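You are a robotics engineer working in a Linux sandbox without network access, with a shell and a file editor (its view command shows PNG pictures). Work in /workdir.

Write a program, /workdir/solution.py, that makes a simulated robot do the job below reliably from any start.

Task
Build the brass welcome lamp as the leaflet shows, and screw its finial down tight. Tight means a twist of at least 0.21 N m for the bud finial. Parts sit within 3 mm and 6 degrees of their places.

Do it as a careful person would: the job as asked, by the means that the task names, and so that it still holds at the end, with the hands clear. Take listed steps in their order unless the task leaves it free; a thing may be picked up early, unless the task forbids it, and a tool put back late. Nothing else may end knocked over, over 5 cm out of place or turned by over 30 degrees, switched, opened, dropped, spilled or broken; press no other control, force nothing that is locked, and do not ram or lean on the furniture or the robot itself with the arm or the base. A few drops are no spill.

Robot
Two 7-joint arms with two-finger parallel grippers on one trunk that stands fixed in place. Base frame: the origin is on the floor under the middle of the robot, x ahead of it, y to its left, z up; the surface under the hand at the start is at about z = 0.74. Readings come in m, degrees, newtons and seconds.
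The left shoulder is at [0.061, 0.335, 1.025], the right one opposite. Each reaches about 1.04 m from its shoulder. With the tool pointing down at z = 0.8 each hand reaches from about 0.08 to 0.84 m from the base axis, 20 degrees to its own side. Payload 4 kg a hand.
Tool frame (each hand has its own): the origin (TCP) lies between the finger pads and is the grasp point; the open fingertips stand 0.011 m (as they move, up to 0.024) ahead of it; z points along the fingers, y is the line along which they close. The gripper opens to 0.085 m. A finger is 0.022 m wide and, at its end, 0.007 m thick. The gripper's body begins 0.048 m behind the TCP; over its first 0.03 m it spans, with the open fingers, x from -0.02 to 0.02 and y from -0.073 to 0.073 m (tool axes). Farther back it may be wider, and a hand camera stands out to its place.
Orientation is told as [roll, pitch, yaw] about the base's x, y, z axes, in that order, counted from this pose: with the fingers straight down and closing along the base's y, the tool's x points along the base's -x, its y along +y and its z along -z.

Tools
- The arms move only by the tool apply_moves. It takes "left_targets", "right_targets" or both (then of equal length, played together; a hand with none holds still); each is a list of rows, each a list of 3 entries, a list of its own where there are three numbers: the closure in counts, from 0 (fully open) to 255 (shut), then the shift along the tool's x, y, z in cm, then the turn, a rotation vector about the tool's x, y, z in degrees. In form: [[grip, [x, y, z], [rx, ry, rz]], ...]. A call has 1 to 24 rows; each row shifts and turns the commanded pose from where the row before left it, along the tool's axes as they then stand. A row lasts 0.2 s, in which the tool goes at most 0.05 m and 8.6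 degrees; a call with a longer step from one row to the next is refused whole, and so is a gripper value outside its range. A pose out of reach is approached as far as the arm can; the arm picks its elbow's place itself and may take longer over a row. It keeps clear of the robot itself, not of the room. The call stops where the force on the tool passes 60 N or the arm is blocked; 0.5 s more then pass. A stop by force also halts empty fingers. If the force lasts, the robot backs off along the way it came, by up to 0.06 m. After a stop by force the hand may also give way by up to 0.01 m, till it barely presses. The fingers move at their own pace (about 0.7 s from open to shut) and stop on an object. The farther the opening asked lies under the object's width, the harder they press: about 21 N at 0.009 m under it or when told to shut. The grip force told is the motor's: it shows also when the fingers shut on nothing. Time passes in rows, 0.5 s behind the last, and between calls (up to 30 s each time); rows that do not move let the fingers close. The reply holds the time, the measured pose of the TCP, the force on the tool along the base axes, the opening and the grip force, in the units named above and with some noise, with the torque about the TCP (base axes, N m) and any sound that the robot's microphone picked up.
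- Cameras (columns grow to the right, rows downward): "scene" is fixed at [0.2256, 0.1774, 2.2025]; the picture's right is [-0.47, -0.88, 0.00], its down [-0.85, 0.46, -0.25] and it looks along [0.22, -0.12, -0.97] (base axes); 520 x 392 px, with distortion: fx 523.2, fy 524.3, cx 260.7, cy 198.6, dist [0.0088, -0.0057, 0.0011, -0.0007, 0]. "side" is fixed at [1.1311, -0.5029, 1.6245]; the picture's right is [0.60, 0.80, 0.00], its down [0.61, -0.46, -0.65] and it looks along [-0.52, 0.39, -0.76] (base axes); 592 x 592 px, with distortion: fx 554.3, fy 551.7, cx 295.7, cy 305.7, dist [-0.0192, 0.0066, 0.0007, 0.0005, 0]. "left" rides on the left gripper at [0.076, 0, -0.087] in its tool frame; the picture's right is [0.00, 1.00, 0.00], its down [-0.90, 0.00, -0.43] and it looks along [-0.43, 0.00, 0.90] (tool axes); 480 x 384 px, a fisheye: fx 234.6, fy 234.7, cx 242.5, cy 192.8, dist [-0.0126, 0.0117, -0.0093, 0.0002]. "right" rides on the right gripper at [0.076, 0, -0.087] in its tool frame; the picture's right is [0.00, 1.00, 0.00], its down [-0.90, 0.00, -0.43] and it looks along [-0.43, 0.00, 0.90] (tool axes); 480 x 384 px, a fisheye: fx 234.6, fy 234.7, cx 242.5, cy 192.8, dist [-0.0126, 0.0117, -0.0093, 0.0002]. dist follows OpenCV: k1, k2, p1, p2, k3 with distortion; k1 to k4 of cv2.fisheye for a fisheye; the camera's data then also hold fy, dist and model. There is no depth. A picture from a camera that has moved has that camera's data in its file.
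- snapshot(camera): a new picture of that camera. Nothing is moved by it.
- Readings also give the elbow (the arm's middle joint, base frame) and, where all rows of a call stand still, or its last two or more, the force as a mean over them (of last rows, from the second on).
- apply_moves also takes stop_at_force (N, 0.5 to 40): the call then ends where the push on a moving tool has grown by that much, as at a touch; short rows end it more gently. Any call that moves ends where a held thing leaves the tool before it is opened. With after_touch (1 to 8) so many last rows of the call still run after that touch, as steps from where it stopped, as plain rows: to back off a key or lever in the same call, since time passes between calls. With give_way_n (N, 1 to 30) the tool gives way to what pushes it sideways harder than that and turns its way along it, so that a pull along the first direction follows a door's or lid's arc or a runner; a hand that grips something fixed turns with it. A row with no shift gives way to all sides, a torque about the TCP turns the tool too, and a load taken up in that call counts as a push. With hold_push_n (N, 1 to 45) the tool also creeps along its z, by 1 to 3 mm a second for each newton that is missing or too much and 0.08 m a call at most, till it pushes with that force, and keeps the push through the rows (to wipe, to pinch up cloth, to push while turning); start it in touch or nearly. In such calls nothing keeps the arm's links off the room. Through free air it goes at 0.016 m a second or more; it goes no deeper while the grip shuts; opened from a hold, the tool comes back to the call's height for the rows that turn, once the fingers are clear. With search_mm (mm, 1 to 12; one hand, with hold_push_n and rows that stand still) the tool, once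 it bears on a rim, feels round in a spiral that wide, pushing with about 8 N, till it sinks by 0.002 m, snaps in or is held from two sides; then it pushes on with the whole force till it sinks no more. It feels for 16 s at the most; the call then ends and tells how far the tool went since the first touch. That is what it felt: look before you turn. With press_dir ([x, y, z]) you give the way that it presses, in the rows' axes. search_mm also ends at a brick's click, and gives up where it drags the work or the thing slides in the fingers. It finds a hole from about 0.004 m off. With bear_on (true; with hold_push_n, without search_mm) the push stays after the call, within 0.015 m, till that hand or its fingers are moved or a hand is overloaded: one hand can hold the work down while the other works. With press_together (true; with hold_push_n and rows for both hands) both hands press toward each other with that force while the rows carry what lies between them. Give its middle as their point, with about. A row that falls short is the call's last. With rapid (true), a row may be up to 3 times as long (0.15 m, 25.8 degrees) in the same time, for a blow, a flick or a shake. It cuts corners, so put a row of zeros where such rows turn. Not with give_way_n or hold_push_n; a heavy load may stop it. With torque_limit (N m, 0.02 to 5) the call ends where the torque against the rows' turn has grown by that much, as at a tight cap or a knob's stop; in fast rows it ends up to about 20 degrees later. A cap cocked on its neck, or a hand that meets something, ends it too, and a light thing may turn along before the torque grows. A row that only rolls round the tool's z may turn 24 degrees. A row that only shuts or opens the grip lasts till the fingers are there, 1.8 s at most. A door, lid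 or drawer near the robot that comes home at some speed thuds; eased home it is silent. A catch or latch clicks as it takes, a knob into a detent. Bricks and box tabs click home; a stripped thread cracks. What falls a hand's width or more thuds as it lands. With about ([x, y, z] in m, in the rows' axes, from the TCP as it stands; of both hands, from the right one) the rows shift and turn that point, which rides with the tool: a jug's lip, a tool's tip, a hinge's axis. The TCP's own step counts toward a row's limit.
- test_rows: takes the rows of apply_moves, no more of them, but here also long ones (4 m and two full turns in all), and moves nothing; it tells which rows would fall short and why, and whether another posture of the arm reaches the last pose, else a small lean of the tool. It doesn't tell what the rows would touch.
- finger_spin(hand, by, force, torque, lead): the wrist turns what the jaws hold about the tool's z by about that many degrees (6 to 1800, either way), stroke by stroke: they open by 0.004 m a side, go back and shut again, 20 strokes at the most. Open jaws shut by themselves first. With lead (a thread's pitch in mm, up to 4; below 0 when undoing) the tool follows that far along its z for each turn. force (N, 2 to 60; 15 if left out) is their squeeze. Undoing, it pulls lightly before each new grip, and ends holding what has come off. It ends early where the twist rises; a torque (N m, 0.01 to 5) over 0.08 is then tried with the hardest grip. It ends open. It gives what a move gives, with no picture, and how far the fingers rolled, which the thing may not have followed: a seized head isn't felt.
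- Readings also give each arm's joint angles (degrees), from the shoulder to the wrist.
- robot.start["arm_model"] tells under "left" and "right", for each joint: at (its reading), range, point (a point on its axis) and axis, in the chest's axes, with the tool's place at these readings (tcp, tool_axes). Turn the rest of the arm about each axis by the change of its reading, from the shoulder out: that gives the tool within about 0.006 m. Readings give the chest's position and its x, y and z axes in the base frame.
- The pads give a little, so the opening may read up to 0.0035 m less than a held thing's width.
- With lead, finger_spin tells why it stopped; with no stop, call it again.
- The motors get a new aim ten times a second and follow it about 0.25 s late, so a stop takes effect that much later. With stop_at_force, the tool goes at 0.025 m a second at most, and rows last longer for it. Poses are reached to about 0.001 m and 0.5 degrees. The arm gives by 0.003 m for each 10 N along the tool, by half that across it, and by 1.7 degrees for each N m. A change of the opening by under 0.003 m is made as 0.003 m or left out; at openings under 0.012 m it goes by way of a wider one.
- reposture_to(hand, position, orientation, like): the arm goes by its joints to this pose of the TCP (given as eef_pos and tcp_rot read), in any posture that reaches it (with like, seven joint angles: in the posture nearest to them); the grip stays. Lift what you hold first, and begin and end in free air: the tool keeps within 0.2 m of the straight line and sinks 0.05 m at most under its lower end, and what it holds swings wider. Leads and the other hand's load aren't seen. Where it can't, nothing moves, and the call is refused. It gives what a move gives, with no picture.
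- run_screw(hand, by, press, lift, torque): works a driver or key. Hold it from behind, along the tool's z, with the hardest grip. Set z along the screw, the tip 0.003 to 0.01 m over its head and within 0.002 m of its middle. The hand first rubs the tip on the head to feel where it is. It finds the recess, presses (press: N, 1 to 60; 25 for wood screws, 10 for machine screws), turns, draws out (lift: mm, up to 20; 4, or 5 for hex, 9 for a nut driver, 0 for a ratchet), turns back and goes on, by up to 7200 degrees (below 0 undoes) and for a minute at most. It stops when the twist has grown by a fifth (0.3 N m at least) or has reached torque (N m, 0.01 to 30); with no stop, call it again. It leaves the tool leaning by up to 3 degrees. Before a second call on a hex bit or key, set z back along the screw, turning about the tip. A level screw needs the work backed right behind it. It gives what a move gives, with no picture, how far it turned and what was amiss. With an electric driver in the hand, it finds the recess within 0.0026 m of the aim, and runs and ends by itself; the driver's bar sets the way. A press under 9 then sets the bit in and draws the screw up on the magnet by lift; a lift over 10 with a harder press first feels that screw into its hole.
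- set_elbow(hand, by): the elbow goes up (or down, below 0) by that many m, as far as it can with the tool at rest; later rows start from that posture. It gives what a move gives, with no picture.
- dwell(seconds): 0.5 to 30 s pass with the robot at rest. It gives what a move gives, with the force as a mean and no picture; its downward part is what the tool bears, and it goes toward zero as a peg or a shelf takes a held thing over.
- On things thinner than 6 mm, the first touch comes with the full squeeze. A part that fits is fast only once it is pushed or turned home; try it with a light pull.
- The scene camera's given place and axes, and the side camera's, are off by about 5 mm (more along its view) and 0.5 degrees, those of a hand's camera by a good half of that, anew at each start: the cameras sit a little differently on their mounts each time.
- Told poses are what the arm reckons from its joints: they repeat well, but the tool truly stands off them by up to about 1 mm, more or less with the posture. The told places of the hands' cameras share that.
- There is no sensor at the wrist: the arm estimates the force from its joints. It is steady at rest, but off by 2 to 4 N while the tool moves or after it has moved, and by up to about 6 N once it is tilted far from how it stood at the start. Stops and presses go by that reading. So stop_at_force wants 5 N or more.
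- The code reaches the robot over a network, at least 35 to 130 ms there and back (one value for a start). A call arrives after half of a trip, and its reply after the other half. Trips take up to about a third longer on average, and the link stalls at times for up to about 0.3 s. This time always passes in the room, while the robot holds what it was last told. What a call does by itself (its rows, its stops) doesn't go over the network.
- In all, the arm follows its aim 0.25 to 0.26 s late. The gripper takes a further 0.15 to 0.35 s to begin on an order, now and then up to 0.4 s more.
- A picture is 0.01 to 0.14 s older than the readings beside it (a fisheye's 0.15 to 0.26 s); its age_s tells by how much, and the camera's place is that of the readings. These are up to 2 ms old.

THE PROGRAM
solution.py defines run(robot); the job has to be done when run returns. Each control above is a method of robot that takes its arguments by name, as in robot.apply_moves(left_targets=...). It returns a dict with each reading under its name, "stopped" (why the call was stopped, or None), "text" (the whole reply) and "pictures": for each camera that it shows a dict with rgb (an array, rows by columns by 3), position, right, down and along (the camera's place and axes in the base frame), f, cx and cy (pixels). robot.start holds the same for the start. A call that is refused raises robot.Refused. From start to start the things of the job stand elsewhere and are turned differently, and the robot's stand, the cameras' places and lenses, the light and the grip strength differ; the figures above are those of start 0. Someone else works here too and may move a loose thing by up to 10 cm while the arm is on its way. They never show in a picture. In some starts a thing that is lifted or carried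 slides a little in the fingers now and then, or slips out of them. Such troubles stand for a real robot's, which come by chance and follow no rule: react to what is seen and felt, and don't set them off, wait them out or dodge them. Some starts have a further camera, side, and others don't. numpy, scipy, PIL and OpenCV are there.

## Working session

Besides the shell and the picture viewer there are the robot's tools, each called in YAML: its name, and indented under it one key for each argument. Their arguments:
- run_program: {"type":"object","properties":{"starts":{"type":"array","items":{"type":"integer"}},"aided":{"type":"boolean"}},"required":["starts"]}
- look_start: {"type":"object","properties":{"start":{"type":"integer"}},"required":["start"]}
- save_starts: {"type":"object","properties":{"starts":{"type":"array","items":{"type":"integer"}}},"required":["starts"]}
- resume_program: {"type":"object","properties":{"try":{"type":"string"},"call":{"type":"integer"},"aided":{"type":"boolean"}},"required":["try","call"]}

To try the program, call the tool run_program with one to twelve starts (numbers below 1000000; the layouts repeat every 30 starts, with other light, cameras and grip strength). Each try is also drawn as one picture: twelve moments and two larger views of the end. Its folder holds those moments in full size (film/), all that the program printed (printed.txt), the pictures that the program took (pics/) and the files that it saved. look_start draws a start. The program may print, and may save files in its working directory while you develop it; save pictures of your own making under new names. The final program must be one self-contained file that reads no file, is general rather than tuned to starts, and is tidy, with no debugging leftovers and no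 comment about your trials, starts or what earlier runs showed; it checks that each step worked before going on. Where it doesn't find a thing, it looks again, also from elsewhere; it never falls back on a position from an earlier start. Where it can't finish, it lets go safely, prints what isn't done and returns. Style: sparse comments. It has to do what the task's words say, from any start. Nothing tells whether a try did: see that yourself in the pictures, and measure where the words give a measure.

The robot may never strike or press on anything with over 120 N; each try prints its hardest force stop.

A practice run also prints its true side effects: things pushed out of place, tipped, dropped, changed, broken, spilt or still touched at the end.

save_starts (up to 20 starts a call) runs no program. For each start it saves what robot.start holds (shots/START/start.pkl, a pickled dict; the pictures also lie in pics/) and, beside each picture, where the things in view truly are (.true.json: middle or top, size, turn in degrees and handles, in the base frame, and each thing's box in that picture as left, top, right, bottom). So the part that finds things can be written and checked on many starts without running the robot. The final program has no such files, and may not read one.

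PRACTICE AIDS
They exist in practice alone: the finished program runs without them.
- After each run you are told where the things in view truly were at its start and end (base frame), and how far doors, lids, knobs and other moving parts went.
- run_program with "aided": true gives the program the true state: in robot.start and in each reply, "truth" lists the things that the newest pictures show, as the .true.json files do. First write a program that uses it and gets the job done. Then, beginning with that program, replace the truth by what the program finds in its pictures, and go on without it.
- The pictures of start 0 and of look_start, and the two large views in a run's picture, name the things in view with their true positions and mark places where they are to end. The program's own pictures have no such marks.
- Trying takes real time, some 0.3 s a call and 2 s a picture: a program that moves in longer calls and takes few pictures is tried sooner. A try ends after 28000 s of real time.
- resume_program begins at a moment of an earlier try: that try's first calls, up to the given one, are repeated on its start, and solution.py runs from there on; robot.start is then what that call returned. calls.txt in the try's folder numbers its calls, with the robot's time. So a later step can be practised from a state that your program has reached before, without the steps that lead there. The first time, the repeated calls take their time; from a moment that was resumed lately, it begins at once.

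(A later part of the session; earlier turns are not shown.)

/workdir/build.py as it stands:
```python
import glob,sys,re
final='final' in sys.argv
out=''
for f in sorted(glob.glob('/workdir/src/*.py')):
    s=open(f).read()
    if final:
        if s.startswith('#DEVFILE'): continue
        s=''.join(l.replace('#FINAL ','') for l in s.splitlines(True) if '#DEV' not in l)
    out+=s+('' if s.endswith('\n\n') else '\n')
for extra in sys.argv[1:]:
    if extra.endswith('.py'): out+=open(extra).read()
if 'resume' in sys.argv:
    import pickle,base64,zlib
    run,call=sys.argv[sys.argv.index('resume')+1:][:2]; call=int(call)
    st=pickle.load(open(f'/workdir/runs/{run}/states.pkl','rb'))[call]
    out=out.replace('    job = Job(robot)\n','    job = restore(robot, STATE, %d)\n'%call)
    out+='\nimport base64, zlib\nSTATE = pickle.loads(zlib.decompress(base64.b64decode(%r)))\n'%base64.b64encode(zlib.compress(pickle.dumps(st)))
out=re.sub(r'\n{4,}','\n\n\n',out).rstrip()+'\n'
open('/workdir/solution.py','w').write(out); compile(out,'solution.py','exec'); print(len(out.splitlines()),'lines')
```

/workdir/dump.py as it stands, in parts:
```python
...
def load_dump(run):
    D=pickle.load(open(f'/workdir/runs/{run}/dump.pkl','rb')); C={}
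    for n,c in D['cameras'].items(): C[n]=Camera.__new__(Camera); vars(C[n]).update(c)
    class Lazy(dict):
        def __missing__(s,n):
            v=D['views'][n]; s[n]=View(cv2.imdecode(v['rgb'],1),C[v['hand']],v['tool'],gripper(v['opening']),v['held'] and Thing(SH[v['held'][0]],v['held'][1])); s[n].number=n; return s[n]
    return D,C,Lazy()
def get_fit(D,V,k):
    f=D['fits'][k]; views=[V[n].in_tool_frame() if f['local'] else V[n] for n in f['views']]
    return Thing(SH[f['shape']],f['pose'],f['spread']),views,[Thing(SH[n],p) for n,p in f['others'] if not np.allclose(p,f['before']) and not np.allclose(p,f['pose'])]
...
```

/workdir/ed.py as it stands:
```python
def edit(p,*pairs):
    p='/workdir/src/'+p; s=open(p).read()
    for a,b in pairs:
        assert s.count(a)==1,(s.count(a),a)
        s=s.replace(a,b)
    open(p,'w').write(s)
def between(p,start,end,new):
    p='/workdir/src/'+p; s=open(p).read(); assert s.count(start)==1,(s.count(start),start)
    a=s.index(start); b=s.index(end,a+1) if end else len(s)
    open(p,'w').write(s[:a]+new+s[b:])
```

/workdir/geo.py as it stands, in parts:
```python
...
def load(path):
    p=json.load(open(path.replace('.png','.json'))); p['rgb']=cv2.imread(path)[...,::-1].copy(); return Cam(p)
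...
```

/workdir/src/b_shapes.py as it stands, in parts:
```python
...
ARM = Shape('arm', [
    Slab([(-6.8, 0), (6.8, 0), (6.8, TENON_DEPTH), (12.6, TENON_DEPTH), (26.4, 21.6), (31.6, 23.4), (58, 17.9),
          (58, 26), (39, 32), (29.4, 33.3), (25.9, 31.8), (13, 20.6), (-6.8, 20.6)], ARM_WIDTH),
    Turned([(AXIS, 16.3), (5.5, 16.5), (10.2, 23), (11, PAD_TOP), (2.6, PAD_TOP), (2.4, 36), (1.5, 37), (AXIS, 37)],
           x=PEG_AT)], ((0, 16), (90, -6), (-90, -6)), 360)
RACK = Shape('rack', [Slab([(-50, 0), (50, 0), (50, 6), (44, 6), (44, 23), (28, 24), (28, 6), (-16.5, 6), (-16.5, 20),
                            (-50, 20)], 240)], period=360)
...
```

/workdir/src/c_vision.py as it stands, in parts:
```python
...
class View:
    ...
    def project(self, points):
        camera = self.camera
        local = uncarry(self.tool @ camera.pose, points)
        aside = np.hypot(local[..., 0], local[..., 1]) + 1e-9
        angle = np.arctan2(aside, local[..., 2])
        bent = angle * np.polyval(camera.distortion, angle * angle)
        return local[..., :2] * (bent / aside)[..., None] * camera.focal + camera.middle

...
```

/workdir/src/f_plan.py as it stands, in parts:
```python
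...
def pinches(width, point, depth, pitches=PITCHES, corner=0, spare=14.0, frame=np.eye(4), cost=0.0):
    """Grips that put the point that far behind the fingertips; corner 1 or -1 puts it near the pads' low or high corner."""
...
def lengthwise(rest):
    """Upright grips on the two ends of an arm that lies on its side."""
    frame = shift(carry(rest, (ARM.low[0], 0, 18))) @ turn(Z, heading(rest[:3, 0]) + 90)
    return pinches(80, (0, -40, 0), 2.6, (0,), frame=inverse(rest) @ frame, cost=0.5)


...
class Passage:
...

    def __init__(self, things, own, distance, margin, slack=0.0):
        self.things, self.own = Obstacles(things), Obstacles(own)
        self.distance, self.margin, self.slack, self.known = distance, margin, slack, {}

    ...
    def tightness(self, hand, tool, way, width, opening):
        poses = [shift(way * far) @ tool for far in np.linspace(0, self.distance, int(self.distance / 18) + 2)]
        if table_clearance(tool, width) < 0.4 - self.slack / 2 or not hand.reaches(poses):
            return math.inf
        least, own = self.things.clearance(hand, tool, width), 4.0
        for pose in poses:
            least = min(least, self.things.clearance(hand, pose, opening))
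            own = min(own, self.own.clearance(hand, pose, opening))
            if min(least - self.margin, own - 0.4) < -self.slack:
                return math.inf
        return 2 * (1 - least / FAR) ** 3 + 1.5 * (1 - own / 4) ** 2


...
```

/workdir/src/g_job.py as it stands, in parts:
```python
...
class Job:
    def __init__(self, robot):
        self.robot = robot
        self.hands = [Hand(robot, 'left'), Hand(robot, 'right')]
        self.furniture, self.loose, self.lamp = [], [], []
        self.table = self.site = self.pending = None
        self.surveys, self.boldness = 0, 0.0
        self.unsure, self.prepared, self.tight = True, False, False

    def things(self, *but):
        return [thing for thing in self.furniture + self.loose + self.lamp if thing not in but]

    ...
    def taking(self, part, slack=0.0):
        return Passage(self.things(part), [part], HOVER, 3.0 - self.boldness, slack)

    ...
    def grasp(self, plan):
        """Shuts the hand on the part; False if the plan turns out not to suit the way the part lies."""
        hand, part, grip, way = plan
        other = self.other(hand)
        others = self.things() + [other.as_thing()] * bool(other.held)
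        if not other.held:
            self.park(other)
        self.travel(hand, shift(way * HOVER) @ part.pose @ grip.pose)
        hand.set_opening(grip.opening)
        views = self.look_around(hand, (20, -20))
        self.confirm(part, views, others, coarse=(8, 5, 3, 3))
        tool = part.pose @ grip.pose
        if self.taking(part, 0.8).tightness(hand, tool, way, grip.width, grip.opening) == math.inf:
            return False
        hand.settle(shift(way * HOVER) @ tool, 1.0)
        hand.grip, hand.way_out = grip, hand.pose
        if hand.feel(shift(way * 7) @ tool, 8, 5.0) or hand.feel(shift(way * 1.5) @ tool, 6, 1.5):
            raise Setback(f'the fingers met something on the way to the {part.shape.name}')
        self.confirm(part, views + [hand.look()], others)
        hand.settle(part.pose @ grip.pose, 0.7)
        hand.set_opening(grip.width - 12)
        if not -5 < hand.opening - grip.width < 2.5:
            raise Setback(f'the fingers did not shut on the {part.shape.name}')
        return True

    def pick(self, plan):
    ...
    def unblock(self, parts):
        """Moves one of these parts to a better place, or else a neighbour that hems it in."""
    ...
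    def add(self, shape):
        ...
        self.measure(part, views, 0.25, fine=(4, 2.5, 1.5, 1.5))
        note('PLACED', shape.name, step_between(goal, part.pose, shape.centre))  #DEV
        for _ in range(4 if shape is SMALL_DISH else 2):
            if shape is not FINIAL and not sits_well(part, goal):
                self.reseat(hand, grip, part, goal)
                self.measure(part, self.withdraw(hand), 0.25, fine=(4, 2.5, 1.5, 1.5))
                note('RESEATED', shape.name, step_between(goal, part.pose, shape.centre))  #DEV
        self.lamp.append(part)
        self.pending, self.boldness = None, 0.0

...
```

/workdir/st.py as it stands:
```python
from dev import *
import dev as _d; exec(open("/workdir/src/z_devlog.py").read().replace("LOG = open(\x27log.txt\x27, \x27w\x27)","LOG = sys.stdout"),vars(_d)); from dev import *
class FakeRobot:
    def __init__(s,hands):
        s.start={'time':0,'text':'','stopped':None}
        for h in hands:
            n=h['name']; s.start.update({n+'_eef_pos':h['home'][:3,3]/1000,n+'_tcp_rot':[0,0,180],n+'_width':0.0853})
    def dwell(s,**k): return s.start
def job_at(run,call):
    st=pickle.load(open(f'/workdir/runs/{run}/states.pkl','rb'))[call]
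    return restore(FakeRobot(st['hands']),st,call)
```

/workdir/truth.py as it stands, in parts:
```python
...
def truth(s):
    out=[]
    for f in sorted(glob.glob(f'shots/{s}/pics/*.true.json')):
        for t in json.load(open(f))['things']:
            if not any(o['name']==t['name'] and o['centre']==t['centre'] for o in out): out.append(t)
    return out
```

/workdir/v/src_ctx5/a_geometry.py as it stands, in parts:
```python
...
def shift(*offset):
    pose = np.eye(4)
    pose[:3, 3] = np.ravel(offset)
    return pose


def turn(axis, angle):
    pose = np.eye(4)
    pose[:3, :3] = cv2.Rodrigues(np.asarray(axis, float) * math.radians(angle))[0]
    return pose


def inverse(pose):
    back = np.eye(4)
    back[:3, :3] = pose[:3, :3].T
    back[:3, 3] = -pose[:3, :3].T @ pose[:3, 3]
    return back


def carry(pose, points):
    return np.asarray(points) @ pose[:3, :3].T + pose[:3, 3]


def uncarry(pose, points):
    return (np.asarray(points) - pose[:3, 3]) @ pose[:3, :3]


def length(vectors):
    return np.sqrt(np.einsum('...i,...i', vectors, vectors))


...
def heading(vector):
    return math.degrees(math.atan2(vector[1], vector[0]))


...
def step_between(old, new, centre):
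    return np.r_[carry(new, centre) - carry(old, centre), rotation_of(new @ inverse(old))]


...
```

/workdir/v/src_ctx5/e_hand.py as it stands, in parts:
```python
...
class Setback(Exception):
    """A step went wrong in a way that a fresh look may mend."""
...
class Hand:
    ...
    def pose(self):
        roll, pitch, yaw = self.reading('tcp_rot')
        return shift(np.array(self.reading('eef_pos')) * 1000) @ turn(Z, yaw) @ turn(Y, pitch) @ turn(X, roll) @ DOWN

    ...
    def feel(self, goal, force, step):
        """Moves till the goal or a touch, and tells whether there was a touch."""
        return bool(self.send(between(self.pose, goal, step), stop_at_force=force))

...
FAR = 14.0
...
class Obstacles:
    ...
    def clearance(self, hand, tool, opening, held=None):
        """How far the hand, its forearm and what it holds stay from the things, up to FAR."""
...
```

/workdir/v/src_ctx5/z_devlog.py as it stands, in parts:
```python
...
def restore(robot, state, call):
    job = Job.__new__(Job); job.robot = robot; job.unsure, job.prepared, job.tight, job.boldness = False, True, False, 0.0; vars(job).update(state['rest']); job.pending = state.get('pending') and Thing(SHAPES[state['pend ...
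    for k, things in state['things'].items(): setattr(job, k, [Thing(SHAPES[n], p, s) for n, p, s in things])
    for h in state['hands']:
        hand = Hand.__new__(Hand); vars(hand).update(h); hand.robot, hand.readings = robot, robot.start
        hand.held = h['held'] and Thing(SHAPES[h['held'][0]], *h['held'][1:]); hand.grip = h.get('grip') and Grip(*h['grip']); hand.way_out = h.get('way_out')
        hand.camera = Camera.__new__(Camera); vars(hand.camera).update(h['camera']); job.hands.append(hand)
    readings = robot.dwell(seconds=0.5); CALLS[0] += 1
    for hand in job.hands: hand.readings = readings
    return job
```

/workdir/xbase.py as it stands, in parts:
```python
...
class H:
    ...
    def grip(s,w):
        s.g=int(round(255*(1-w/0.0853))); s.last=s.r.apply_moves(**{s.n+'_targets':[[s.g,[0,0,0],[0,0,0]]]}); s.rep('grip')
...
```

View /workdir/v/d.png

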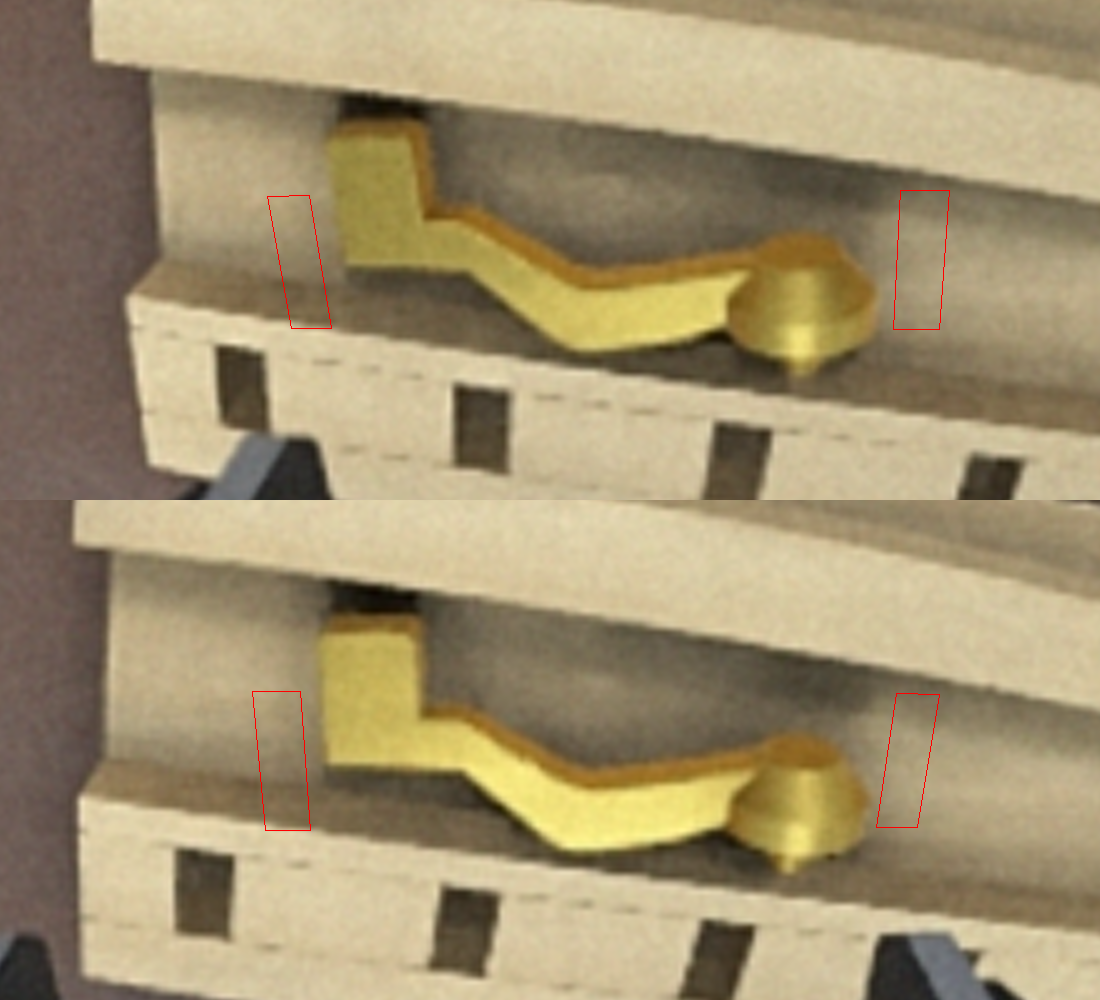

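```bash
cd /workdir && cat t27.py; python3 - <<'E'
import json,glob
for s in range(30):
    seen=set()
    for f in glob.glob(f'shots/{s}/pics/*.true.json'):
        d=json.load(open(f)); d=d if isinstance(d,list) else d.get('things',d)
        for t in d:
            if 'arm' in t['name'] and 'hub' not in t['name']: seen.add((tuple(round(x*1000) for x in t['middle']),round(t.get('turn',t.get('turn_deg',0)))))
    zs=sorted(p[0][2] for p in seen)
    if len(set(zs))>1: print(s,sorted(seen))
E
```

```text
from st import *
import dev
def trial(job,part):
    job.pick=lambda plan:(print('   pick tilt',round(tilt_of(plan.part.pose@plan.grip.pose)),plan.way,plan.grip[1:]),False)[1]
    for k in range(4):
        t0=time.time(); b=job.boldness
        try: job.unblock([part])
        except Setback as e: print(e); break
        print('   %.1fs'%(time.time()-t0))
        if job.boldness==b: break
    job.boldness=0
if __name__=='__main__':
    job=job_at('028_start11',541); trial(job,[p for p in job.loose if p.shape is ARM][0])
    job=job_at('028_start8',1291); cup=job.loose[0]
    for at,tilt in (((535,-141,768),145),((650,-300,753),180),((650,-300,756),63)):
        cup.pose=shift(*at)@turn(Y,-tilt)@shift(-CUP.centre); print('cup',tilt); trial(job,cup)
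    job.lamp=job.lamp[:1]
    for shape in (BELL,BALL,HUB,CAP,SPOOL):
        for rest in shape.rests[1:]:
            p=Thing(shape,shift(650,-300,TABLE)@turn(Z,40)@rest); job.loose=[p]; print(shape.name,round(tilt_of(rest@DOWN))); trial(job,p)Traceback (most recent call last):
  File "<stdin>", line 7, in <module>
KeyError: 'middle'
```

```bash
cd /workdir && f=$(ls shots/11/pics/*scene*.true.json); head -c 700 $f; echo; cat truth.py | head -30
```

```text
{"time_s": 0.0, "things": [{"name": "lamp foot", "centre": [0.645, 0.048, 0.858], "size": [0.132, 0.132, 0.236], "yaw": 73.0, "tilt": 0, "foot_top_z": [0.74, 0.976], "box": [247, 235, 299, 287]}, {"name": "bell sleeve", "centre": [0.459, 0.172, 0.758], "size": [0.046, 0.044, 0.035], "yaw": -127.0, "tilt": 0, "foot_top_z": [0.74, 0.775], "box": [296, 176, 313, 194]}, {"name": "large drip dish", "centre": [0.68, 0.23, 0.749], "size": [0.142, 0.142, 0.018], "yaw": -90.0, "tilt": 0, "foot_top_z": [0.74, 0.758], "box": [318, 233, 375, 290]}, {"name": "ball sleeve", "centre": [0.702, 0.343, 0.76], "size": [0.039, 0.037, 0.04], "yaw": -136.0, "tilt": 0, "foot_top_z": [0.74, 0.78], "box": [384, 252,
import json,glob,numpy as np
def truth(s):
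    out=[]
    for f in sorted(glob.glob(f'shots/{s}/pics/*.true.json')):
        for t in json.load(open(f))['things']:
            if not any(o['name']==t['name'] and o['centre']==t['centre'] for o in out): out.append(t)
    return out
```

```bash
cd /workdir && python3 - <<'E'
from truth import truth
import collections
for s in range(30):
    T=truth(s)
    odd=[(t['name'],t['centre'],t['yaw'],t['tilt']) for t in T if t['tilt']>25]
    if odd: print(s,odd)
print(collections.Counter((t['name'],t['centre'][2],t['tilt']) for s in range(30) for t in truth(s) if 'lamp arm' in t['name']))
E
```

```text
2 [('lamp arm', [0.435, -0.462, 0.748], 6.0, 90)]
5 [('lamp arm', [0.537, -0.27, 0.748], 159.0, 90)]
11 [('lamp arm', [0.541, -0.215, 0.754], -80.0, 90)]
12 [('lamp arm', [0.491, -0.242, 0.754], -74.0, 90)]
15 [('lamp arm', [0.517, -0.172, 0.758], 2.0, 30)]
19 [('lamp arm', [0.468, -0.248, 0.748], -61.0, 90)]
Counter({('lamp arm', 0.75, 16): 151, ('lamp arm', 0.765, 0): 10, ('lamp arm', 0.748, 90): 3, ('lamp arm', 0.761, 3): 2, ('lamp arm', 0.76, 1): 2, ('lamp arm', 0.754, 90): 2, ('lamp arm', 0.76, 23): 2, ('lamp arm', 0.756, 16): 1, ('lamp arm', 0.763, 4): 1, ('lamp arm', 0.752, 18): 1, ('lamp arm', 0.761, 2): 1, ('lamp arm', 0.758, 30): 1, ('lamp arm', 0.761, 5): 1, ('lamp arm', 0.754, 22): 1, ('lamp arm', 0.763, 6): 1})
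```

```bash
cd /workdir && python3 - <<'E'
from truth import truth
for s in range(30):
    odd=[(t['centre'][2],t['tilt']) for t in truth(s) if 'lamp arm' in t['name'] and t['centre'][2]!=0.75]
    if odd: print(s,odd)
from ed import *
edit('f_plan.py',
('''    frame = shift(carry(rest, (ARM.low[0], 0, 18))) @ turn(Z, heading(rest[:3, 0]) + 90)
    return pinches(80, (0, -40, 0), 2.6, (0,), frame=inverse(rest) @ frame, cost=0.5)
''','''    frames = (shift(carry(rest, (ARM.low[0], 0, z))) @ turn(Z, heading(rest[:3, 0]) + 90) for z in (16, 18, 20, 22))
    return [pinches(80, (0, -40, 0), 2.6, (0,), frame=inverse(rest) @ frame, cost=0.5)[0] for frame in frames]
'''))
E
grep -n "def pitched" -A32 src/b_shapes.py | head -70; cat st.py
```

```text
0 [(0.756, 16)]
1 [(0.765, 0), (0.761, 3)]
2 [(0.763, 4), (0.748, 90)]
3 [(0.765, 0), (0.761, 3)]
5 [(0.748, 90), (0.765, 0)]
7 [(0.76, 1)]
8 [(0.765, 0), (0.765, 0)]
9 [(0.752, 18)]
11 [(0.754, 90)]
12 [(0.765, 0), (0.754, 90)]
14 [(0.765, 0), (0.761, 2)]
15 [(0.758, 30), (0.765, 0), (0.761, 5)]
16 [(0.765, 0)]
17 [(0.76, 23)]
19 [(0.754, 22), (0.748, 90)]
20 [(0.765, 0), (0.76, 23)]
21 [(0.763, 6)]
27 [(0.76, 1)]
126:def pitched(*angles):
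127-    return [(0, angle) for angle in angles]
128-
129-
130-def slot_rims():
131-    corners = [(SLOT_AT + a * SLOT_LENGTH / 2, b * SLOT_WIDTH / 2, HUB_DECK)
132-               for a, b in ((-1, -1), (1, -1), (1, 1), (-1, 1))]
133-    rims = [carry(turn(Z, angle), corners) for angle in range(0, 360, 60)]
134-    return [(a, b, Z, unit(np.cross(Z, b - a))) for rim in rims for a, b in zip(rim, np.roll(rim, -1, 0))]
135-
136-
137-AXIS = 0.01
138-BORE = 4.5
139-ROD_RADIUS, ROD_TOP, PITCH, FOOT_DECK = 4.0, 236.0, 1.0, 28.0
140-HUB_DECK, SLOT_AT, SLOT_LENGTH, SLOT_WIDTH = 17.5, 26.5, 15.0, 7.6
141-TENON_HEIGHT, TENON_DEPTH, ARM_WIDTH = 20.6, 13.5, 6.6
142-PEG_AT, PAD_TOP = 62.2, 28.0
143-
144-FOOT = Shape('foot', [
145-    Turned([(AXIS, 0), (65.7, 0), (65.7, 4.8), (58.5, 7.9), (57.5, 15), (25, 22.7), (25, FOOT_DECK), (AXIS, FOOT_DECK)]),
146-    Turned([(AXIS, 20), (ROD_RADIUS, 20), (ROD_RADIUS, ROD_TOP - 1), (3, ROD_TOP), (AXIS, ROD_TOP)])])
147-BELL = Shape('bell sleeve', [sleeve([(22.5, 0), (22.8, 8.4), (16.6, 14.5), (11.6, 27.2), (14.6, 31), (14.8, 35)])],
148-             pitched(0, 12, 107, 180))
149-LARGE_DISH = Shape('large dish', [sleeve([(13, 0), (47, 0.8), (60, 4.3), (70.5, 11.2, 2.9), (68.9, 11.5, 2.9), (58, 7),
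150-                                          (44, 3.5), (13, 3), (13, 18)], 16)], pitched(0, 180), 22.5)
151-BALL = Shape('ball sleeve', [sleeve([(13, 0), (13, 4), (10.1, 6), (19.2, 13.6), (19.2, 26.4), (10.1, 34), (13, 36),
152-                                     (13, 40)])], pitched(0, 67, 90))
153-HUB = Shape('hub', [sleeve([(37, 0), (37, 2), (39, 7), (39, 14), (37.7, HUB_DECK), (13.8, HUB_DECK), (13.8, 25)])],
154-            pitched(0, 90, 180), 60, slot_rims())
155-CAP = Shape('hub cap', [sleeve([(31.3, 0), (31.5, 7.6), (17.5, 10.8), (13.8, 14)])], pitched(0, 90, 180))
156-SPOOL = Shape('spool sleeve', [sleeve([(14, 0), (14, 4), (9, 7.2), (9, 19.4), (11.7, 21), (11.7, 24.6), (9, 26.2),
157-                                       (9, 38.4), (14, 41.6), (14, 45.6)])], pitched(0, 90))
158-SMALL_DISH = Shape('small dish', [sleeve([(13, 0), (31, 1.5), (40.5, 7), (44.3, 14.6, 2.1), (43, 14.8, 2.1), (38, 9),
from dev import *
import dev as _d; exec(open("/workdir/src/z_devlog.py").read().replace("LOG = open(\x27log.txt\x27, \x27w\x27)","LOG = sys.stdout"),vars(_d)); from dev import *
class FakeRobot:
    def __init__(s,hands):
        s.start={'time':0,'text':'','stopped':None}
        for h in hands:
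            n=h['name']; s.start.update({n+'_eef_pos':h['home'][:3,3]/1000,n+'_tcp_rot':[0,0,180],n+'_width':0.0853})
    def dwell(s,**k): return s.start
def job_at(run,call):
    st=pickle.load(open(f'/workdir/runs/{run}/states.pkl','rb'))[call]
    return restore(FakeRobot(st['hands']),st,call)
```

```bash
cd /workdir && python3 - <<'E'
from ed import *
edit('f_plan.py',
('for z in (16, 18, 20, 22))','for z in (13, 15.5, 18, 21))'),
('''    def __init__(self, things, own, distance, margin, slack=0.0):
        self.things, self.own = Obstacles(things), Obstacles(own)
''','''    def __init__(self, things, own, distance, margin, slack=0.0, failures=()):
        self.things, self.own, self.failures = Obstacles(things), Obstacles(own), failures
'''),
('''        return 2 * (1 - least / FAR) ** 3 + 1.5 * (1 - own / 4) ** 2
''','''        misses = (step_between(tool, failure, np.zeros(3)) for failure in self.failures)
        failed = sum(length(miss[:3]) < 4 and length(miss[3:]) < 10 for miss in misses)
        return 2 * (1 - least / FAR) ** 3 + 1.5 * (1 - own / 4) ** 2 + 2 * failed
'''))
edit('g_job.py',
("self.furniture, self.loose, self.lamp = [], [], []","self.furniture, self.loose, self.lamp, self.failures = [], [], [], []"),
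("HOVER, 3.0 - self.boldness, slack)","HOVER, 3.0 - self.boldness, slack, self.failures)"),
('''        hand.grip, hand.way_out = grip, hand.pose
        if hand.feel(shift(way * 7)''','''        hand.grip, hand.way_out = grip, hand.pose
        self.failures.append(tool)
        if hand.feel(shift(way * 7)'''),
('''            raise Setback(f'the fingers did not shut on the {part.shape.name}')
''','''            raise Setback(f'the fingers did not shut on the {part.shape.name}')
        self.failures.pop()
'''))
edit('z_devlog.py',("job.unsure, job.prepared, job.tight, job.boldness = False, True, False, 0.0;","job.unsure, job.prepared, job.tight, job.boldness, job.failures = False, True, False, 0.0, [];"))
E
grep -n "def step_between" -A8 src/a_geometry.py
cat > t32.py <<'E'
from t27 import *
job=job_at('029_start11',598); job.boldness=0
part=[p for p in job.loose if p.shape is ARM][0]
def pick(plan):
    tool=plan.part.pose@plan.grip.pose
    print('  pick',tool[:3,3],uncarry(plan.part.pose,tool[:3,3]),Obstacles(job.things(part)).clearance(plan.hand,tool,85.3),job.boldness); job.failures.append(tool)
job.pick=pick
for k in range(8):
    try: job.unblock([part])
    except Setback as e: print(e)
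E
python3 t32.py
```

```text
77:def step_between(old, new, centre):
78-    return np.r_[carry(new, centre) - carry(old, centre), rotation_of(new @ inverse(old))]
79-
80-
81-def box_distance(points, low, high):
82-    gap = np.maximum(low - points, points - high)
83-    return length(np.maximum(gap, 0)) + np.minimum(gap.max(-1), 0)
84-
85-
SET ASIDE arm [ 539.7 -215.8  754.8] to [ 577.2 -479.4] right (80, 85.3, 0.5) can_take tilt 88 90
  pick [ 545.3 -215.2  760.9] [34.1  6.2 13. ] 3.1530323448634094 0
SET ASIDE arm [ 539.7 -215.8  754.8] to [ 577.2 -479.4] right (80, 85.3, 0.5) can_take tilt 88 90
  pick [ 545.3 -215.2  760.9] [34.1  6.2 13. ] 3.1530323448634094 0
SET ASIDE arm [ 539.7 -215.8  754.8] to [ 577.2 -479.4] right (80, 85.3, 0.5) can_take tilt 88 90
  pick [ 545.3 -215.2  760.9] [34.1  6.2 13. ] 3.1530323448634094 0
SET ASIDE arm [ 539.7 -215.8  754.8] to [ 577.2 -479.4] right (80, 85.3, 0.5) can_take tilt 88 90
  pick [ 545.3 -215.2  760.9] [34.1  6.2 13. ] 3.1530323448634094 0
SET ASIDE arm [ 539.7 -215.8  754.8] to [ 577.2 -479.4] right (80, 85.3, 0.5) can_take tilt 88 90
  pick [ 545.3 -215.2  760.9] [34.1  6.2 13. ] 3.1530323448634094 0
SET ASIDE arm [ 539.7 -215.8  754.8] to [ 577.2 -479.4] right (80, 85.3, 0.5) can_take tilt 88 90
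  pick [ 545.3 -215.2  760.9] [34.1  6.2 13. ] 3.1530323448634094 0
SET ASIDE arm [ 539.7 -215.8  754.8] to [ 577.2 -479.4] right (80, 85.3, 0.5) can_take tilt 88 90
  pick [ 545.3 -215.2  760.9] [34.1  6.2 13. ] 3.1530323448634094 0
SET ASIDE arm [ 539.7 -215.8  754.8] to [ 577.2 -479.4] right (80, 85.3, 0.5) can_take tilt 88 90
  pick [ 545.3 -215.2  760.9] [34.1  6.2 13. ] 3.1530323448634094 0
```

```bash
cd /workdir && python3 - <<'E'
from ed import *
edit('f_plan.py',
("        return 2 * (1 - least / FAR) ** 3 + 1.5 * (1 - own / 4) ** 2 + 2 * failed\n","        return math.inf if failed > 1 else 2 * (1 - least / FAR) ** 3 + 1.5 * (1 - own / 4) ** 2 + 2 * failed\n"))
edit('g_job.py',("self.pending, self.boldness = None, 0.0","self.pending, self.boldness, self.failures = None, 0.0, []"))
E
python3 build.py resume 028_start11 541
```

```text
2066 lines
```

resume_program:
  try: "028_start11"
  call: 541

```text
start 11: the program ran to its end; ended at 1423 s after 443 calls; force stops 0; side effects: none; picture: runs/030_start11/film.png
truly, at the start (base frame, m): lamp foot middle [0.645, 0.048, 0.858], turned 73.0 degrees; bell sleeve middle [0.459, 0.172, 0.758], turned -127.0 degrees; large drip dish middle [0.68, 0.23, 0.749], turned -90.0 degrees; ball sleeve middle [0.702, 0.343, 0.76], turned -136.0 degrees; arm hub middle [0.519, 0.456, 0.752], turned -81.0 degrees; lamp arm middle [0.541, -0.215, 0.754], turned -80.0 degrees; oil cup middle [0.488, -0.039, 0.753], turned -178.0 degrees; lamp arm middle [0.67, -0.43, 0.75], turned 75.0 degrees; oil cup middle [0.749, -0.076, 0.753], turned -142.0 degrees; lamp arm middle [0.635, -0.068, 0.75], turned -3.0 degrees; oil cup middle [0.489, -0.441, 0.753], turned -101.0 degrees; lamp arm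 middle [0.677, -0.158, 0.75], turned 110.0 degrees; oil cup middle [0.769, 0.071, 0.753], turned -34.0 degrees; lamp arm middle [0.447, -0.232, 0.75], turned 113.0 degrees; oil cup middle [0.77, -0.35, 0.753], turned -119.0 degrees; lamp arm middle [0.457, -0.093, 0.75], turned 170.0 degrees
truly, at the end (base frame, m): lamp foot middle [0.54, 0.053, 0.858], turned 66.0 degrees; bell sleeve middle [0.54, 0.052, 0.785], turned -108.0 degrees; large drip dish middle [0.54, 0.052, 0.812], turned -105.0 degrees; ball sleeve middle [0.54, 0.052, 0.841], turned -170.0 degrees; arm hub middle [0.539, 0.053, 0.873], turned -148.0 degrees; lamp arm middle [0.541, -0.215, 0.754], turned -80.0 degrees; oil cup middle [0.488, -0.039, 0.753], turned -178.0 degrees; lamp arm middle [0.59, 0.084, 0.882], turned 32.0 degrees; oil cup middle [0.749, -0.076, 0.753], turned -142.0 degrees; lamp arm middle [0.487, 0.082, 0.882], turned 152.0 degrees; oil cup middle [0.489, -0.441, 0.753], turned -101.0 degrees; lamp arm middle [0.541, -0.007, 0.882], turned -88.0 degrees; oil cup middle [0.769, 0.071, 0.753], turned -34.0 degrees; lamp arm middle [0.592, 0.025, 0.882], turned -28.0 degrees; oil cup middle [0.77, -0.35, 0.753], turned -119.0 degrees; lamp arm middle [0.538, 0.112, 0.882], turned 92.0 degrees
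Not done: too many tries 10
```

```bash
cd /workdir && python3 rep.py 030; grep -v '^ \.' runs/030_start11/log.txt | cut -c1-180 | head -40
```

```text
030_start11 placed 0 cpu 118 clock 581 MB 296 | survey11 aside:arm 
   [598] arm: SETBACK the fingers met something on the way to the arm survey11 aside:arm 
   [666] arm: SETBACK the fingers met something on the way to the arm survey11 aside:arm 
   [734] arm: SETBACK the fingers met something on the way to the arm survey11 aside:arm 
   [803] arm: SETBACK the fingers met something on the way to the arm survey11 
   [872] arm: SETBACK the arm lies where neither hand can take it survey11 
   [928] arm: SETBACK the arm lies where neither hand can take it survey11
STEP survey call 542 cpu 1 clock 1 MB 179
survey [('oil cup', 487, -38, 753, 1.12, 0), ('oil cup', 489, -441, 753, 1.11, 0), ('oil cup', 767, 71, 753, 1.08, 0), ('oil cup', 768, -349, 753, 1.08, 0), ('oil cup', 693, -270, 
STEP arm call 598 cpu 17 clock 74 MB 265
SET ASIDE arm [ 539.5 -215.6  754.2] to [ 577.2 -479.4] right (80, 85.3, 0.5) can_take tilt 88 90
fit 0 confirm arm score 0.87 at [ 553.1 -179.9  751.9] moved [ 0.8  0.1  1.5  1.3 -2.2 -0.5] doubt [0.59, 0.35, 1.01]
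SETBACK the fingers met something on the way to the arm
STEP survey call 608 cpu 18 clock 93 MB 265
survey [('oil cup', 487, -39, 753, 1.13, 0), ('oil cup', 767, 71, 753, 1.08, 0), ('oil cup', 489, -441, 753, 1.07, 0), ('oil cup', 693, -270, 753, 1.06, 0), ('oil cup', 768, -349, 
STEP arm call 666 cpu 34 clock 164 MB 274
BOLDER 0.0
STEP arm call 666 cpu 34 clock 164 MB 274
SET ASIDE arm [ 539.6 -215.6  754.6] to [ 576.3 -479.4] right (80, 85.3, 0.5) can_take tilt 90 90
fit 1 confirm arm score 0.85 at [ 552.9 -179.8  751.4] moved [ 0.6  0.2  0.5  1.2 -0.  -0.9] doubt [0.62, 0.36, 1.11]
SETBACK the fingers met something on the way to the arm
STEP survey call 676 cpu 35 clock 182 MB 274
survey [('oil cup', 489, -441, 753, 1.13, 0), ('oil cup', 768, -349, 753, 1.09, 0), ('oil cup', 488, -38, 753, 1.09, 0), ('oil cup', 767, 71, 753, 1.08, 0), ('oil cup', 694, -270, 
STEP arm call 734 cpu 51 clock 252 MB 275
BOLDER 1.5
STEP arm call 734 cpu 52 clock 252 MB 275
BOLDER 3.0
STEP arm call 734 cpu 52 clock 253 MB 275
SET ASIDE arm [ 539.7 -215.5  754. ] to [ 576.3 -479.4] right (80, 85.3, 0.5) can_take tilt 90 90
fit 2 confirm arm score 0.84 at [ 553.  -180.2  752.3] moved [ 0.4 -0.2  2.   2.5 -0.8 -0.8] doubt [0.56, 0.35, 1.07]
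SETBACK the fingers met something on the way to the arm
STEP survey call 745 cpu 52 clock 272 MB 275
survey [('oil cup', 489, -441, 753, 1.12, 0), ('oil cup', 487, -39, 753, 1.11, 0), ('oil cup', 768, -350, 753, 1.06, 0), ('oil cup', 768, 72, 753, 1.06, 0), ('oil cup', 747, -75, 7
STEP arm call 803 cpu 69 clock 340 MB 284
SET ASIDE arm [ 539.5 -215.4  754.1] to [ 577.2 -479.4] right (80, 85.3, 0.5) can_take tilt 90 90
fit 3 confirm arm score 0.85 at [ 552.8 -180.   751.8] moved [ 0.5 -0.2  1.4  1.6 -0.1 -0.6] doubt [0.53, 0.35, 1.0]
SETBACK the fingers met something on the way to the arm
STEP survey call 814 cpu 69 clock 359 MB 284
survey [('oil cup', 488, -39, 753, 1.11, 0), ('oil cup', 488, -441, 753, 1.09, 0), ('oil cup', 768, -350, 753, 1.07, 0), ('oil cup', 693, -270, 753, 1.06, 0), ('oil cup', 768, 71, 
STEP arm call 872 cpu 85 clock 428 MB 286
BOLDER 4.5
SETBACK the arm lies where neither hand can take it
STEP survey call 872 cpu 85 clock 428 MB 286
survey [('oil cup', 487, -39, 753, 1.14, 0), ('oil cup', 489, -441, 753, 1.11, 0), ('oil cup', 768, 71, 753, 1.06, 0), ('oil cup', 747, -76, 753, 1.05, 0), ('oil cup', 693, -270, 7
STEP arm call 928 cpu 101 clock 504 MB 292
BOLDER 0.0
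STEP arm call 928 cpu 102 clock 504 MB 292
```

```bash
cd /workdir && grep -B3 'SETBACK the fingers' runs/030_start11/log.txt | cut -c1-170; cat t8.py | head -20; ls runs/008_start4/pics | head -20; sed -n 1,60p src/b_shapes.py | grep -n "def gripper" -A30; grep -n "def gripper" -B8 -A28 src/*.py | cut -c1-190 | cut -d- -f3- 
```

```text
fit 0 confirm arm score 0.87 at [ 553.1 -179.9  751.9] moved [ 0.8  0.1  1.5  1.3 -2.2 -0.5] doubt [0.59, 0.35, 1.01]
 .607 r appl 3  t869 [ 545.5 -214.8  820.6] F [ 1.3 -0.4 -0.4] w85.3 M [-0.19, 0.33, 0.36]   
 .608 r appl 11 {'stop_at_force': 8} t872 [ 544.7 -215.   774.3] F [-0.2 -0.7 -0.7] w85.3 M [-0.17, -0.02, 0.29]  row 11 (right hand): TOUCH 
SETBACK the fingers met something on the way to the arm
--
fit 1 confirm arm score 0.85 at [ 552.9 -179.8  751.4] moved [ 0.6  0.2  0.5  1.2 -0.  -0.9] doubt [0.62, 0.36, 1.11]
 .675 r appl 2  t970 [ 544.8 -214.8  820.7] F [-0.4  0.  -0.1] w85.3 M [-0.09, -0.01, 0.21]   
 .676 r appl 11 {'stop_at_force': 8} t973 [ 545.  -214.9  773.9] F [-1.3 -1.1  2.8] w85.3 M [-0.12, -0.06, -0.04]  row 11 (right hand): TOUCH 
SETBACK the fingers met something on the way to the arm
--
 .743 r appl 3  t1072 [ 540.4 -216.2  820.5] F [-0.4  0.5 -1.2] w85.3 M [-0.25, 0.05, 0.07]   
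 .744 r appl 11 {'stop_at_force': 8} t1075 [ 539.9 -216.1  767.4] F [ 0.8 -1.1  0. ] w85.3 M [-0.01, 0.32, 0.17]   
 .745 r appl 4 {'stop_at_force': 6} t1077 [ 540.3 -215.5  767.3] F [ 1.  -1.9 -0.4] w85.3 M [0.09, 0.18, 0.05]  row 4 (right hand): TOUCH 
SETBACK the fingers met something on the way to the arm
--
 .812 r appl 2  t1176 [ 540.4 -215.8  820.4] F [ 0.   0.3 -1.3] w85.3 M [-0.19, 0.09, 0.18]   
 .813 r appl 11 {'stop_at_force': 8} t1178 [ 540.6 -215.6  768. ] F [-1.1 -0.1  2.8] w85.3 M [-0.06, -0.04, 0.17]   
 .814 r appl 4 {'stop_at_force': 6} t1180 [ 540.5 -215.4  767.7] F [-0.1 -1.3  1.4] w85.3 M [0.11, 0.06, 0.1]  row 4 (right hand): TOUCH 
SETBACK the fingers met something on the way to the arm
from st import *
import time
class FH: pass
def put(hand, pose, opening):
    r = dict(hand.readings); n = hand.name
    R = Rotation.from_matrix((pose @ inverse(DOWN))[:3,:3]).as_euler('xyz', degrees=True)
    r.update({n+'_eef_pos': pose[:3,3]/1000, n+'_tcp_rot': R, n+'_width': opening/1000}); hand.readings = r
def case(run, call):
    job = job_at(run, call)
    shape = STEPS[len(job.lamp)-1]
    cost, plan, seat = job.best_plan([p for p in job.loose if p.shape is shape])
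    hand, part, grip, way = plan
    tool = shift(way*HOVER) @ part.pose @ grip.pose
    job.loose.remove(part); put(hand, tool, grip.width); hand.held = Thing(shape, inverse(grip.pose), GRIPPED); hand.grip = grip
    number = job.pose_in(seat, hand)
    goal = above(job.goals(seat)[number] @ inverse(hand.held.pose), job.leaving(seat).distance)
    return job, hand, goal
if __name__ == '__main__':
  for run, call in (('020_start3',421),('020_start6',409),('020_start5',943),('020_start2',833),('020_start2',1405)):
    job, hand, goal = case(run, call)
000_left.json
000_left.png
000_right.json
000_right.png
000_scene.json
000_scene.png
000_side.json
000_side.png
007_right.json
007_right.png
010_right.json
010_right.png
014_right.json
014_right.png
017_right.json
017_right.png
023_right.json
023_right.png
026_right.json
026_right.png
    def hides(self, points, eye, margin):
        """Which of these tool frame points lie behind the fingers, seen from the eye."""
        reach = 1 / (points - eye + 1e-9)[:, None]
        a, b = (self.lows[:9] - margin - eye) * reach, (self.highs[:9] + margin - eye) * reach
        enters, leaves = np.minimum(a, b).max(-1), np.maximum(a, b).min(-1)
        return ((enters < leaves) & (enters < 1) & (leaves > 0)).any(1)


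src/c_vision.py:45:def gripper(opening, known={}):
    key = round(2 * opening) / 2
    if key not in known:
        known[key] = Gripper(key)
    return known[key]


# ---------------------------------------------------------------- pictures

BRASS_HUE = 0.155


def colour_maps(rgb):
    """How yellow and how red each pixel is, whatever its brightness."""
    smooth = cv2.GaussianBlur(np.asarray(rgb, np.float32), (0, 0), 0.8)
    total = smooth.sum(-1) + 20
    return smooth @ np.float32([-0.24, 1, -0.76]) / total, (smooth[..., 0] - smooth[..., 2]) / total


class Camera:
    """A hand's camera: its place in the tool frame as told and as calibrated, and how it renders colours."""

    def __init__(self, picture, tool):
        pose = shift(np.array(picture['position']) * 1000)
        left, _, right = np.linalg.svd(np.array([picture['right'], picture['down'], picture['along']]).T)
        pose[:3, :3] = left @ right
        self.told = self.pose = inverse(tool) @ pose
        self.focal = np.array([picture['f'], picture['fy']])
        self.middle = np.array([picture['cx'], picture['cy']])
```

```bash
cd /workdir && cat > t31.py <<'E'
from dump import *
D,C,V=load_dump('030_start11')
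t,views,others=get_fit(D,V,0)
rack=[o for o in others if o.shape is RACK][0]
print(rack.pose)
ims=[]
for v in views[:1]:
    im=cv2.resize(v.rgb,None,fx=4,fy=4,interpolation=cv2.INTER_CUBIC)[...,::-1].copy()
    for (x,z) in [(-50, 0), (50, 0), (50, 6), (44, 6), (44, 23), (28, 24), (28, 6), (-16.5, 6), (-16.5, 20),(-50, 20)]:
        P=carry(rack.pose,np.array([[x,y,z] for y in np.linspace(-120,120,25)]))
        uv=v.project(P); uv=uv[0] if isinstance(uv,tuple) else uv
        for p in ((uv+0.5)*4).astype(int): cv2.circle(im,tuple(p),2,(0,0,255) if z>10 else (255,0,0),-1)
    ims.append(im[100:1000,200:1800])
cv2.imwrite('v/d.png',np.concatenate(ims))
E
python3 t31.py; grep -n "def find_furniture" -B32 -A42 src/d_survey.py | cut -d- -f2- | cut -c1-170
```

```text
[[   1.     -0.      0.    539.2 ]
 [   0.      1.     -0.   -259.92]
 [  -0.      0.      1.    740.01]
 [   0.      0.      0.      1.  ]]
def largest(mask):
    labels, count = ndimage.label(mask)
    return labels == 1 + np.argmax(np.bincount(labels.ravel(), minlength=2)[1:]) if count else mask


def find_leaflet(likeness):
    """The leaflet, if there is one, by its lower edge and corners on a map of how much the table looks like paper."""
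    cells, matches = np.stack(np.mgrid[-50:51, -85:86], -1) * CELL, []
    for yaw in range(-20, 21):
        x, y = np.moveaxis(cells @ turn(Z, yaw)[:2, :2], -1, 0)
        gap = np.maximum(-x, np.abs(y) - LEAFLET.high[1])
        pattern = np.float32(np.sign(-gap) * (np.abs(gap) < 15) * (x < 45))
        _, score, _, (j, i) = cv2.minMaxLoc(cv2.filter2D(likeness, -1, pattern / np.abs(pattern).sum()))
        matches.append((score, yaw, i, j))
    score, yaw, i, j = max(matches)
    return [Thing(LEAFLET, shift(*GRID[i, j], TABLE) @ turn(Z, yaw))] if score > 0.4 else []


def find_rack(pose, views):
    """The rack near that pose, placed by its row of dark slots."""
    views = best_views(Thing(RACK, pose), views, 6)
    slots = [(-33, y, 20) for y in range(-100, 101, 40)]
    wood = [(-33, y, 20) for y in (-114, -80, -40, 0, 40, 80, 114)] + [(36, y, 23) for y in (-110, 0, 110)]
    poses = [pose @ turn(Z, half + yaw) @ shift(*offset, 0) for half in (0, 180) for yaw in range(-6, 7, 2)
             for offset in lattice((-33, -24), (33, 24), 3.0)]
    points = np.array([carry(pose, slots + wood) for pose in poses])
    light = sum(read(view.maps, view.project(points))[..., 0] for view in views)
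    rack = Thing(RACK, poses[np.argmax(light[:, len(slots):].mean(1) - light[:, :len(slots)].mean(1))])
    fit(rack, views, fine=(4, 2.5, 1.5))
    return rack


129:def find_furniture(views):
    """The table's low and high corner, and the leaflet and the rack on it."""
    columns = GRID.reshape(-1, 2)
    seen, passed = votes(views, columns, TABLE + np.array([2.0, 18.0]), (is_table, is_paper, is_wood, is_brass))
    table, paper, wood, brass = (passed / np.maximum(seen, 2)[:, None]).reshape(4, *GRID.shape[:2], 2)
    top = GRID[largest(ndimage.binary_opening(table[..., 0] > 0.5, iterations=2))]
    low, high = np.percentile(top, 0.2, 0), np.percentile(top, 99.8, 0)
    inside = ((GRID > low + 15) & (GRID < high - 15)).all(-1)
    things = find_leaflet(np.where(inside, paper[..., 0] - table[..., 0], -1))
    board = largest(ndimage.binary_opening(inside & (wood[..., 1] + brass[..., 1] > 0.7)
                                           & ndimage.binary_closing(wood[..., 1] > 0.5, iterations=5), iterations=2))
    if board.sum() * CELL ** 2 > 8000:
        centre, (first, second), yaw = cv2.minAreaRect(GRID[board].astype(np.float32))
        things.append(find_rack(shift(*centre, TABLE) @ turn(Z, yaw + 90 * (first > second)), views))
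    return low, high, things


def footprint(shape, rest, yaw):
    cells = np.round(carry(turn(Z, yaw) @ rest, shape.skin[shape.skin[:, 2] < 50])[:, :2] / CELL).astype(int)
    half = np.abs(cells).max() + 1
    image = np.zeros((2 * half + 1,) * 2, bool)
    image[cells[:, 0] + half, cells[:, 1] + half] = True
    return ndimage.binary_fill_holes(image).astype(np.float32)


def footprints(shape, number, cache={}):
    if (shape, number) not in cache:
        upright = abs(shape.rests[number][2, 2]) > 0.99 and shape is not ARM
        yaws = np.arange(0, shape.period or 1, shape.period / 4 or 1) if upright else np.arange(0, 360, 12)
        cache[shape, number] = [(yaw, footprint(shape, shape.rests[number], yaw)) for yaw in yaws]
    return cache[shape, number]


def matches(blob, shape, number, peaks):
    """Where a footprint lies best in the blob, for each yaw: the share of it in the blob, its size, yaw and cell."""
    padded = np.pad(blob, 28).astype(np.float32)
    for yaw, image in footprints(shape, number):
        if blob.sum() > 0.45 * image.sum():
            covered = ndimage.uniform_filter(cv2.matchTemplate(padded, image, cv2.TM_CCORR), 3)
            for _ in range(peaks):
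                _, most, _, (j, i) = cv2.minMaxLoc(covered)
                yield most / image.sum(), image.sum(), yaw, np.array([i, j]) + len(image) // 2 - 28
                cv2.circle(covered, (j, i), 6, 0, -1)
```

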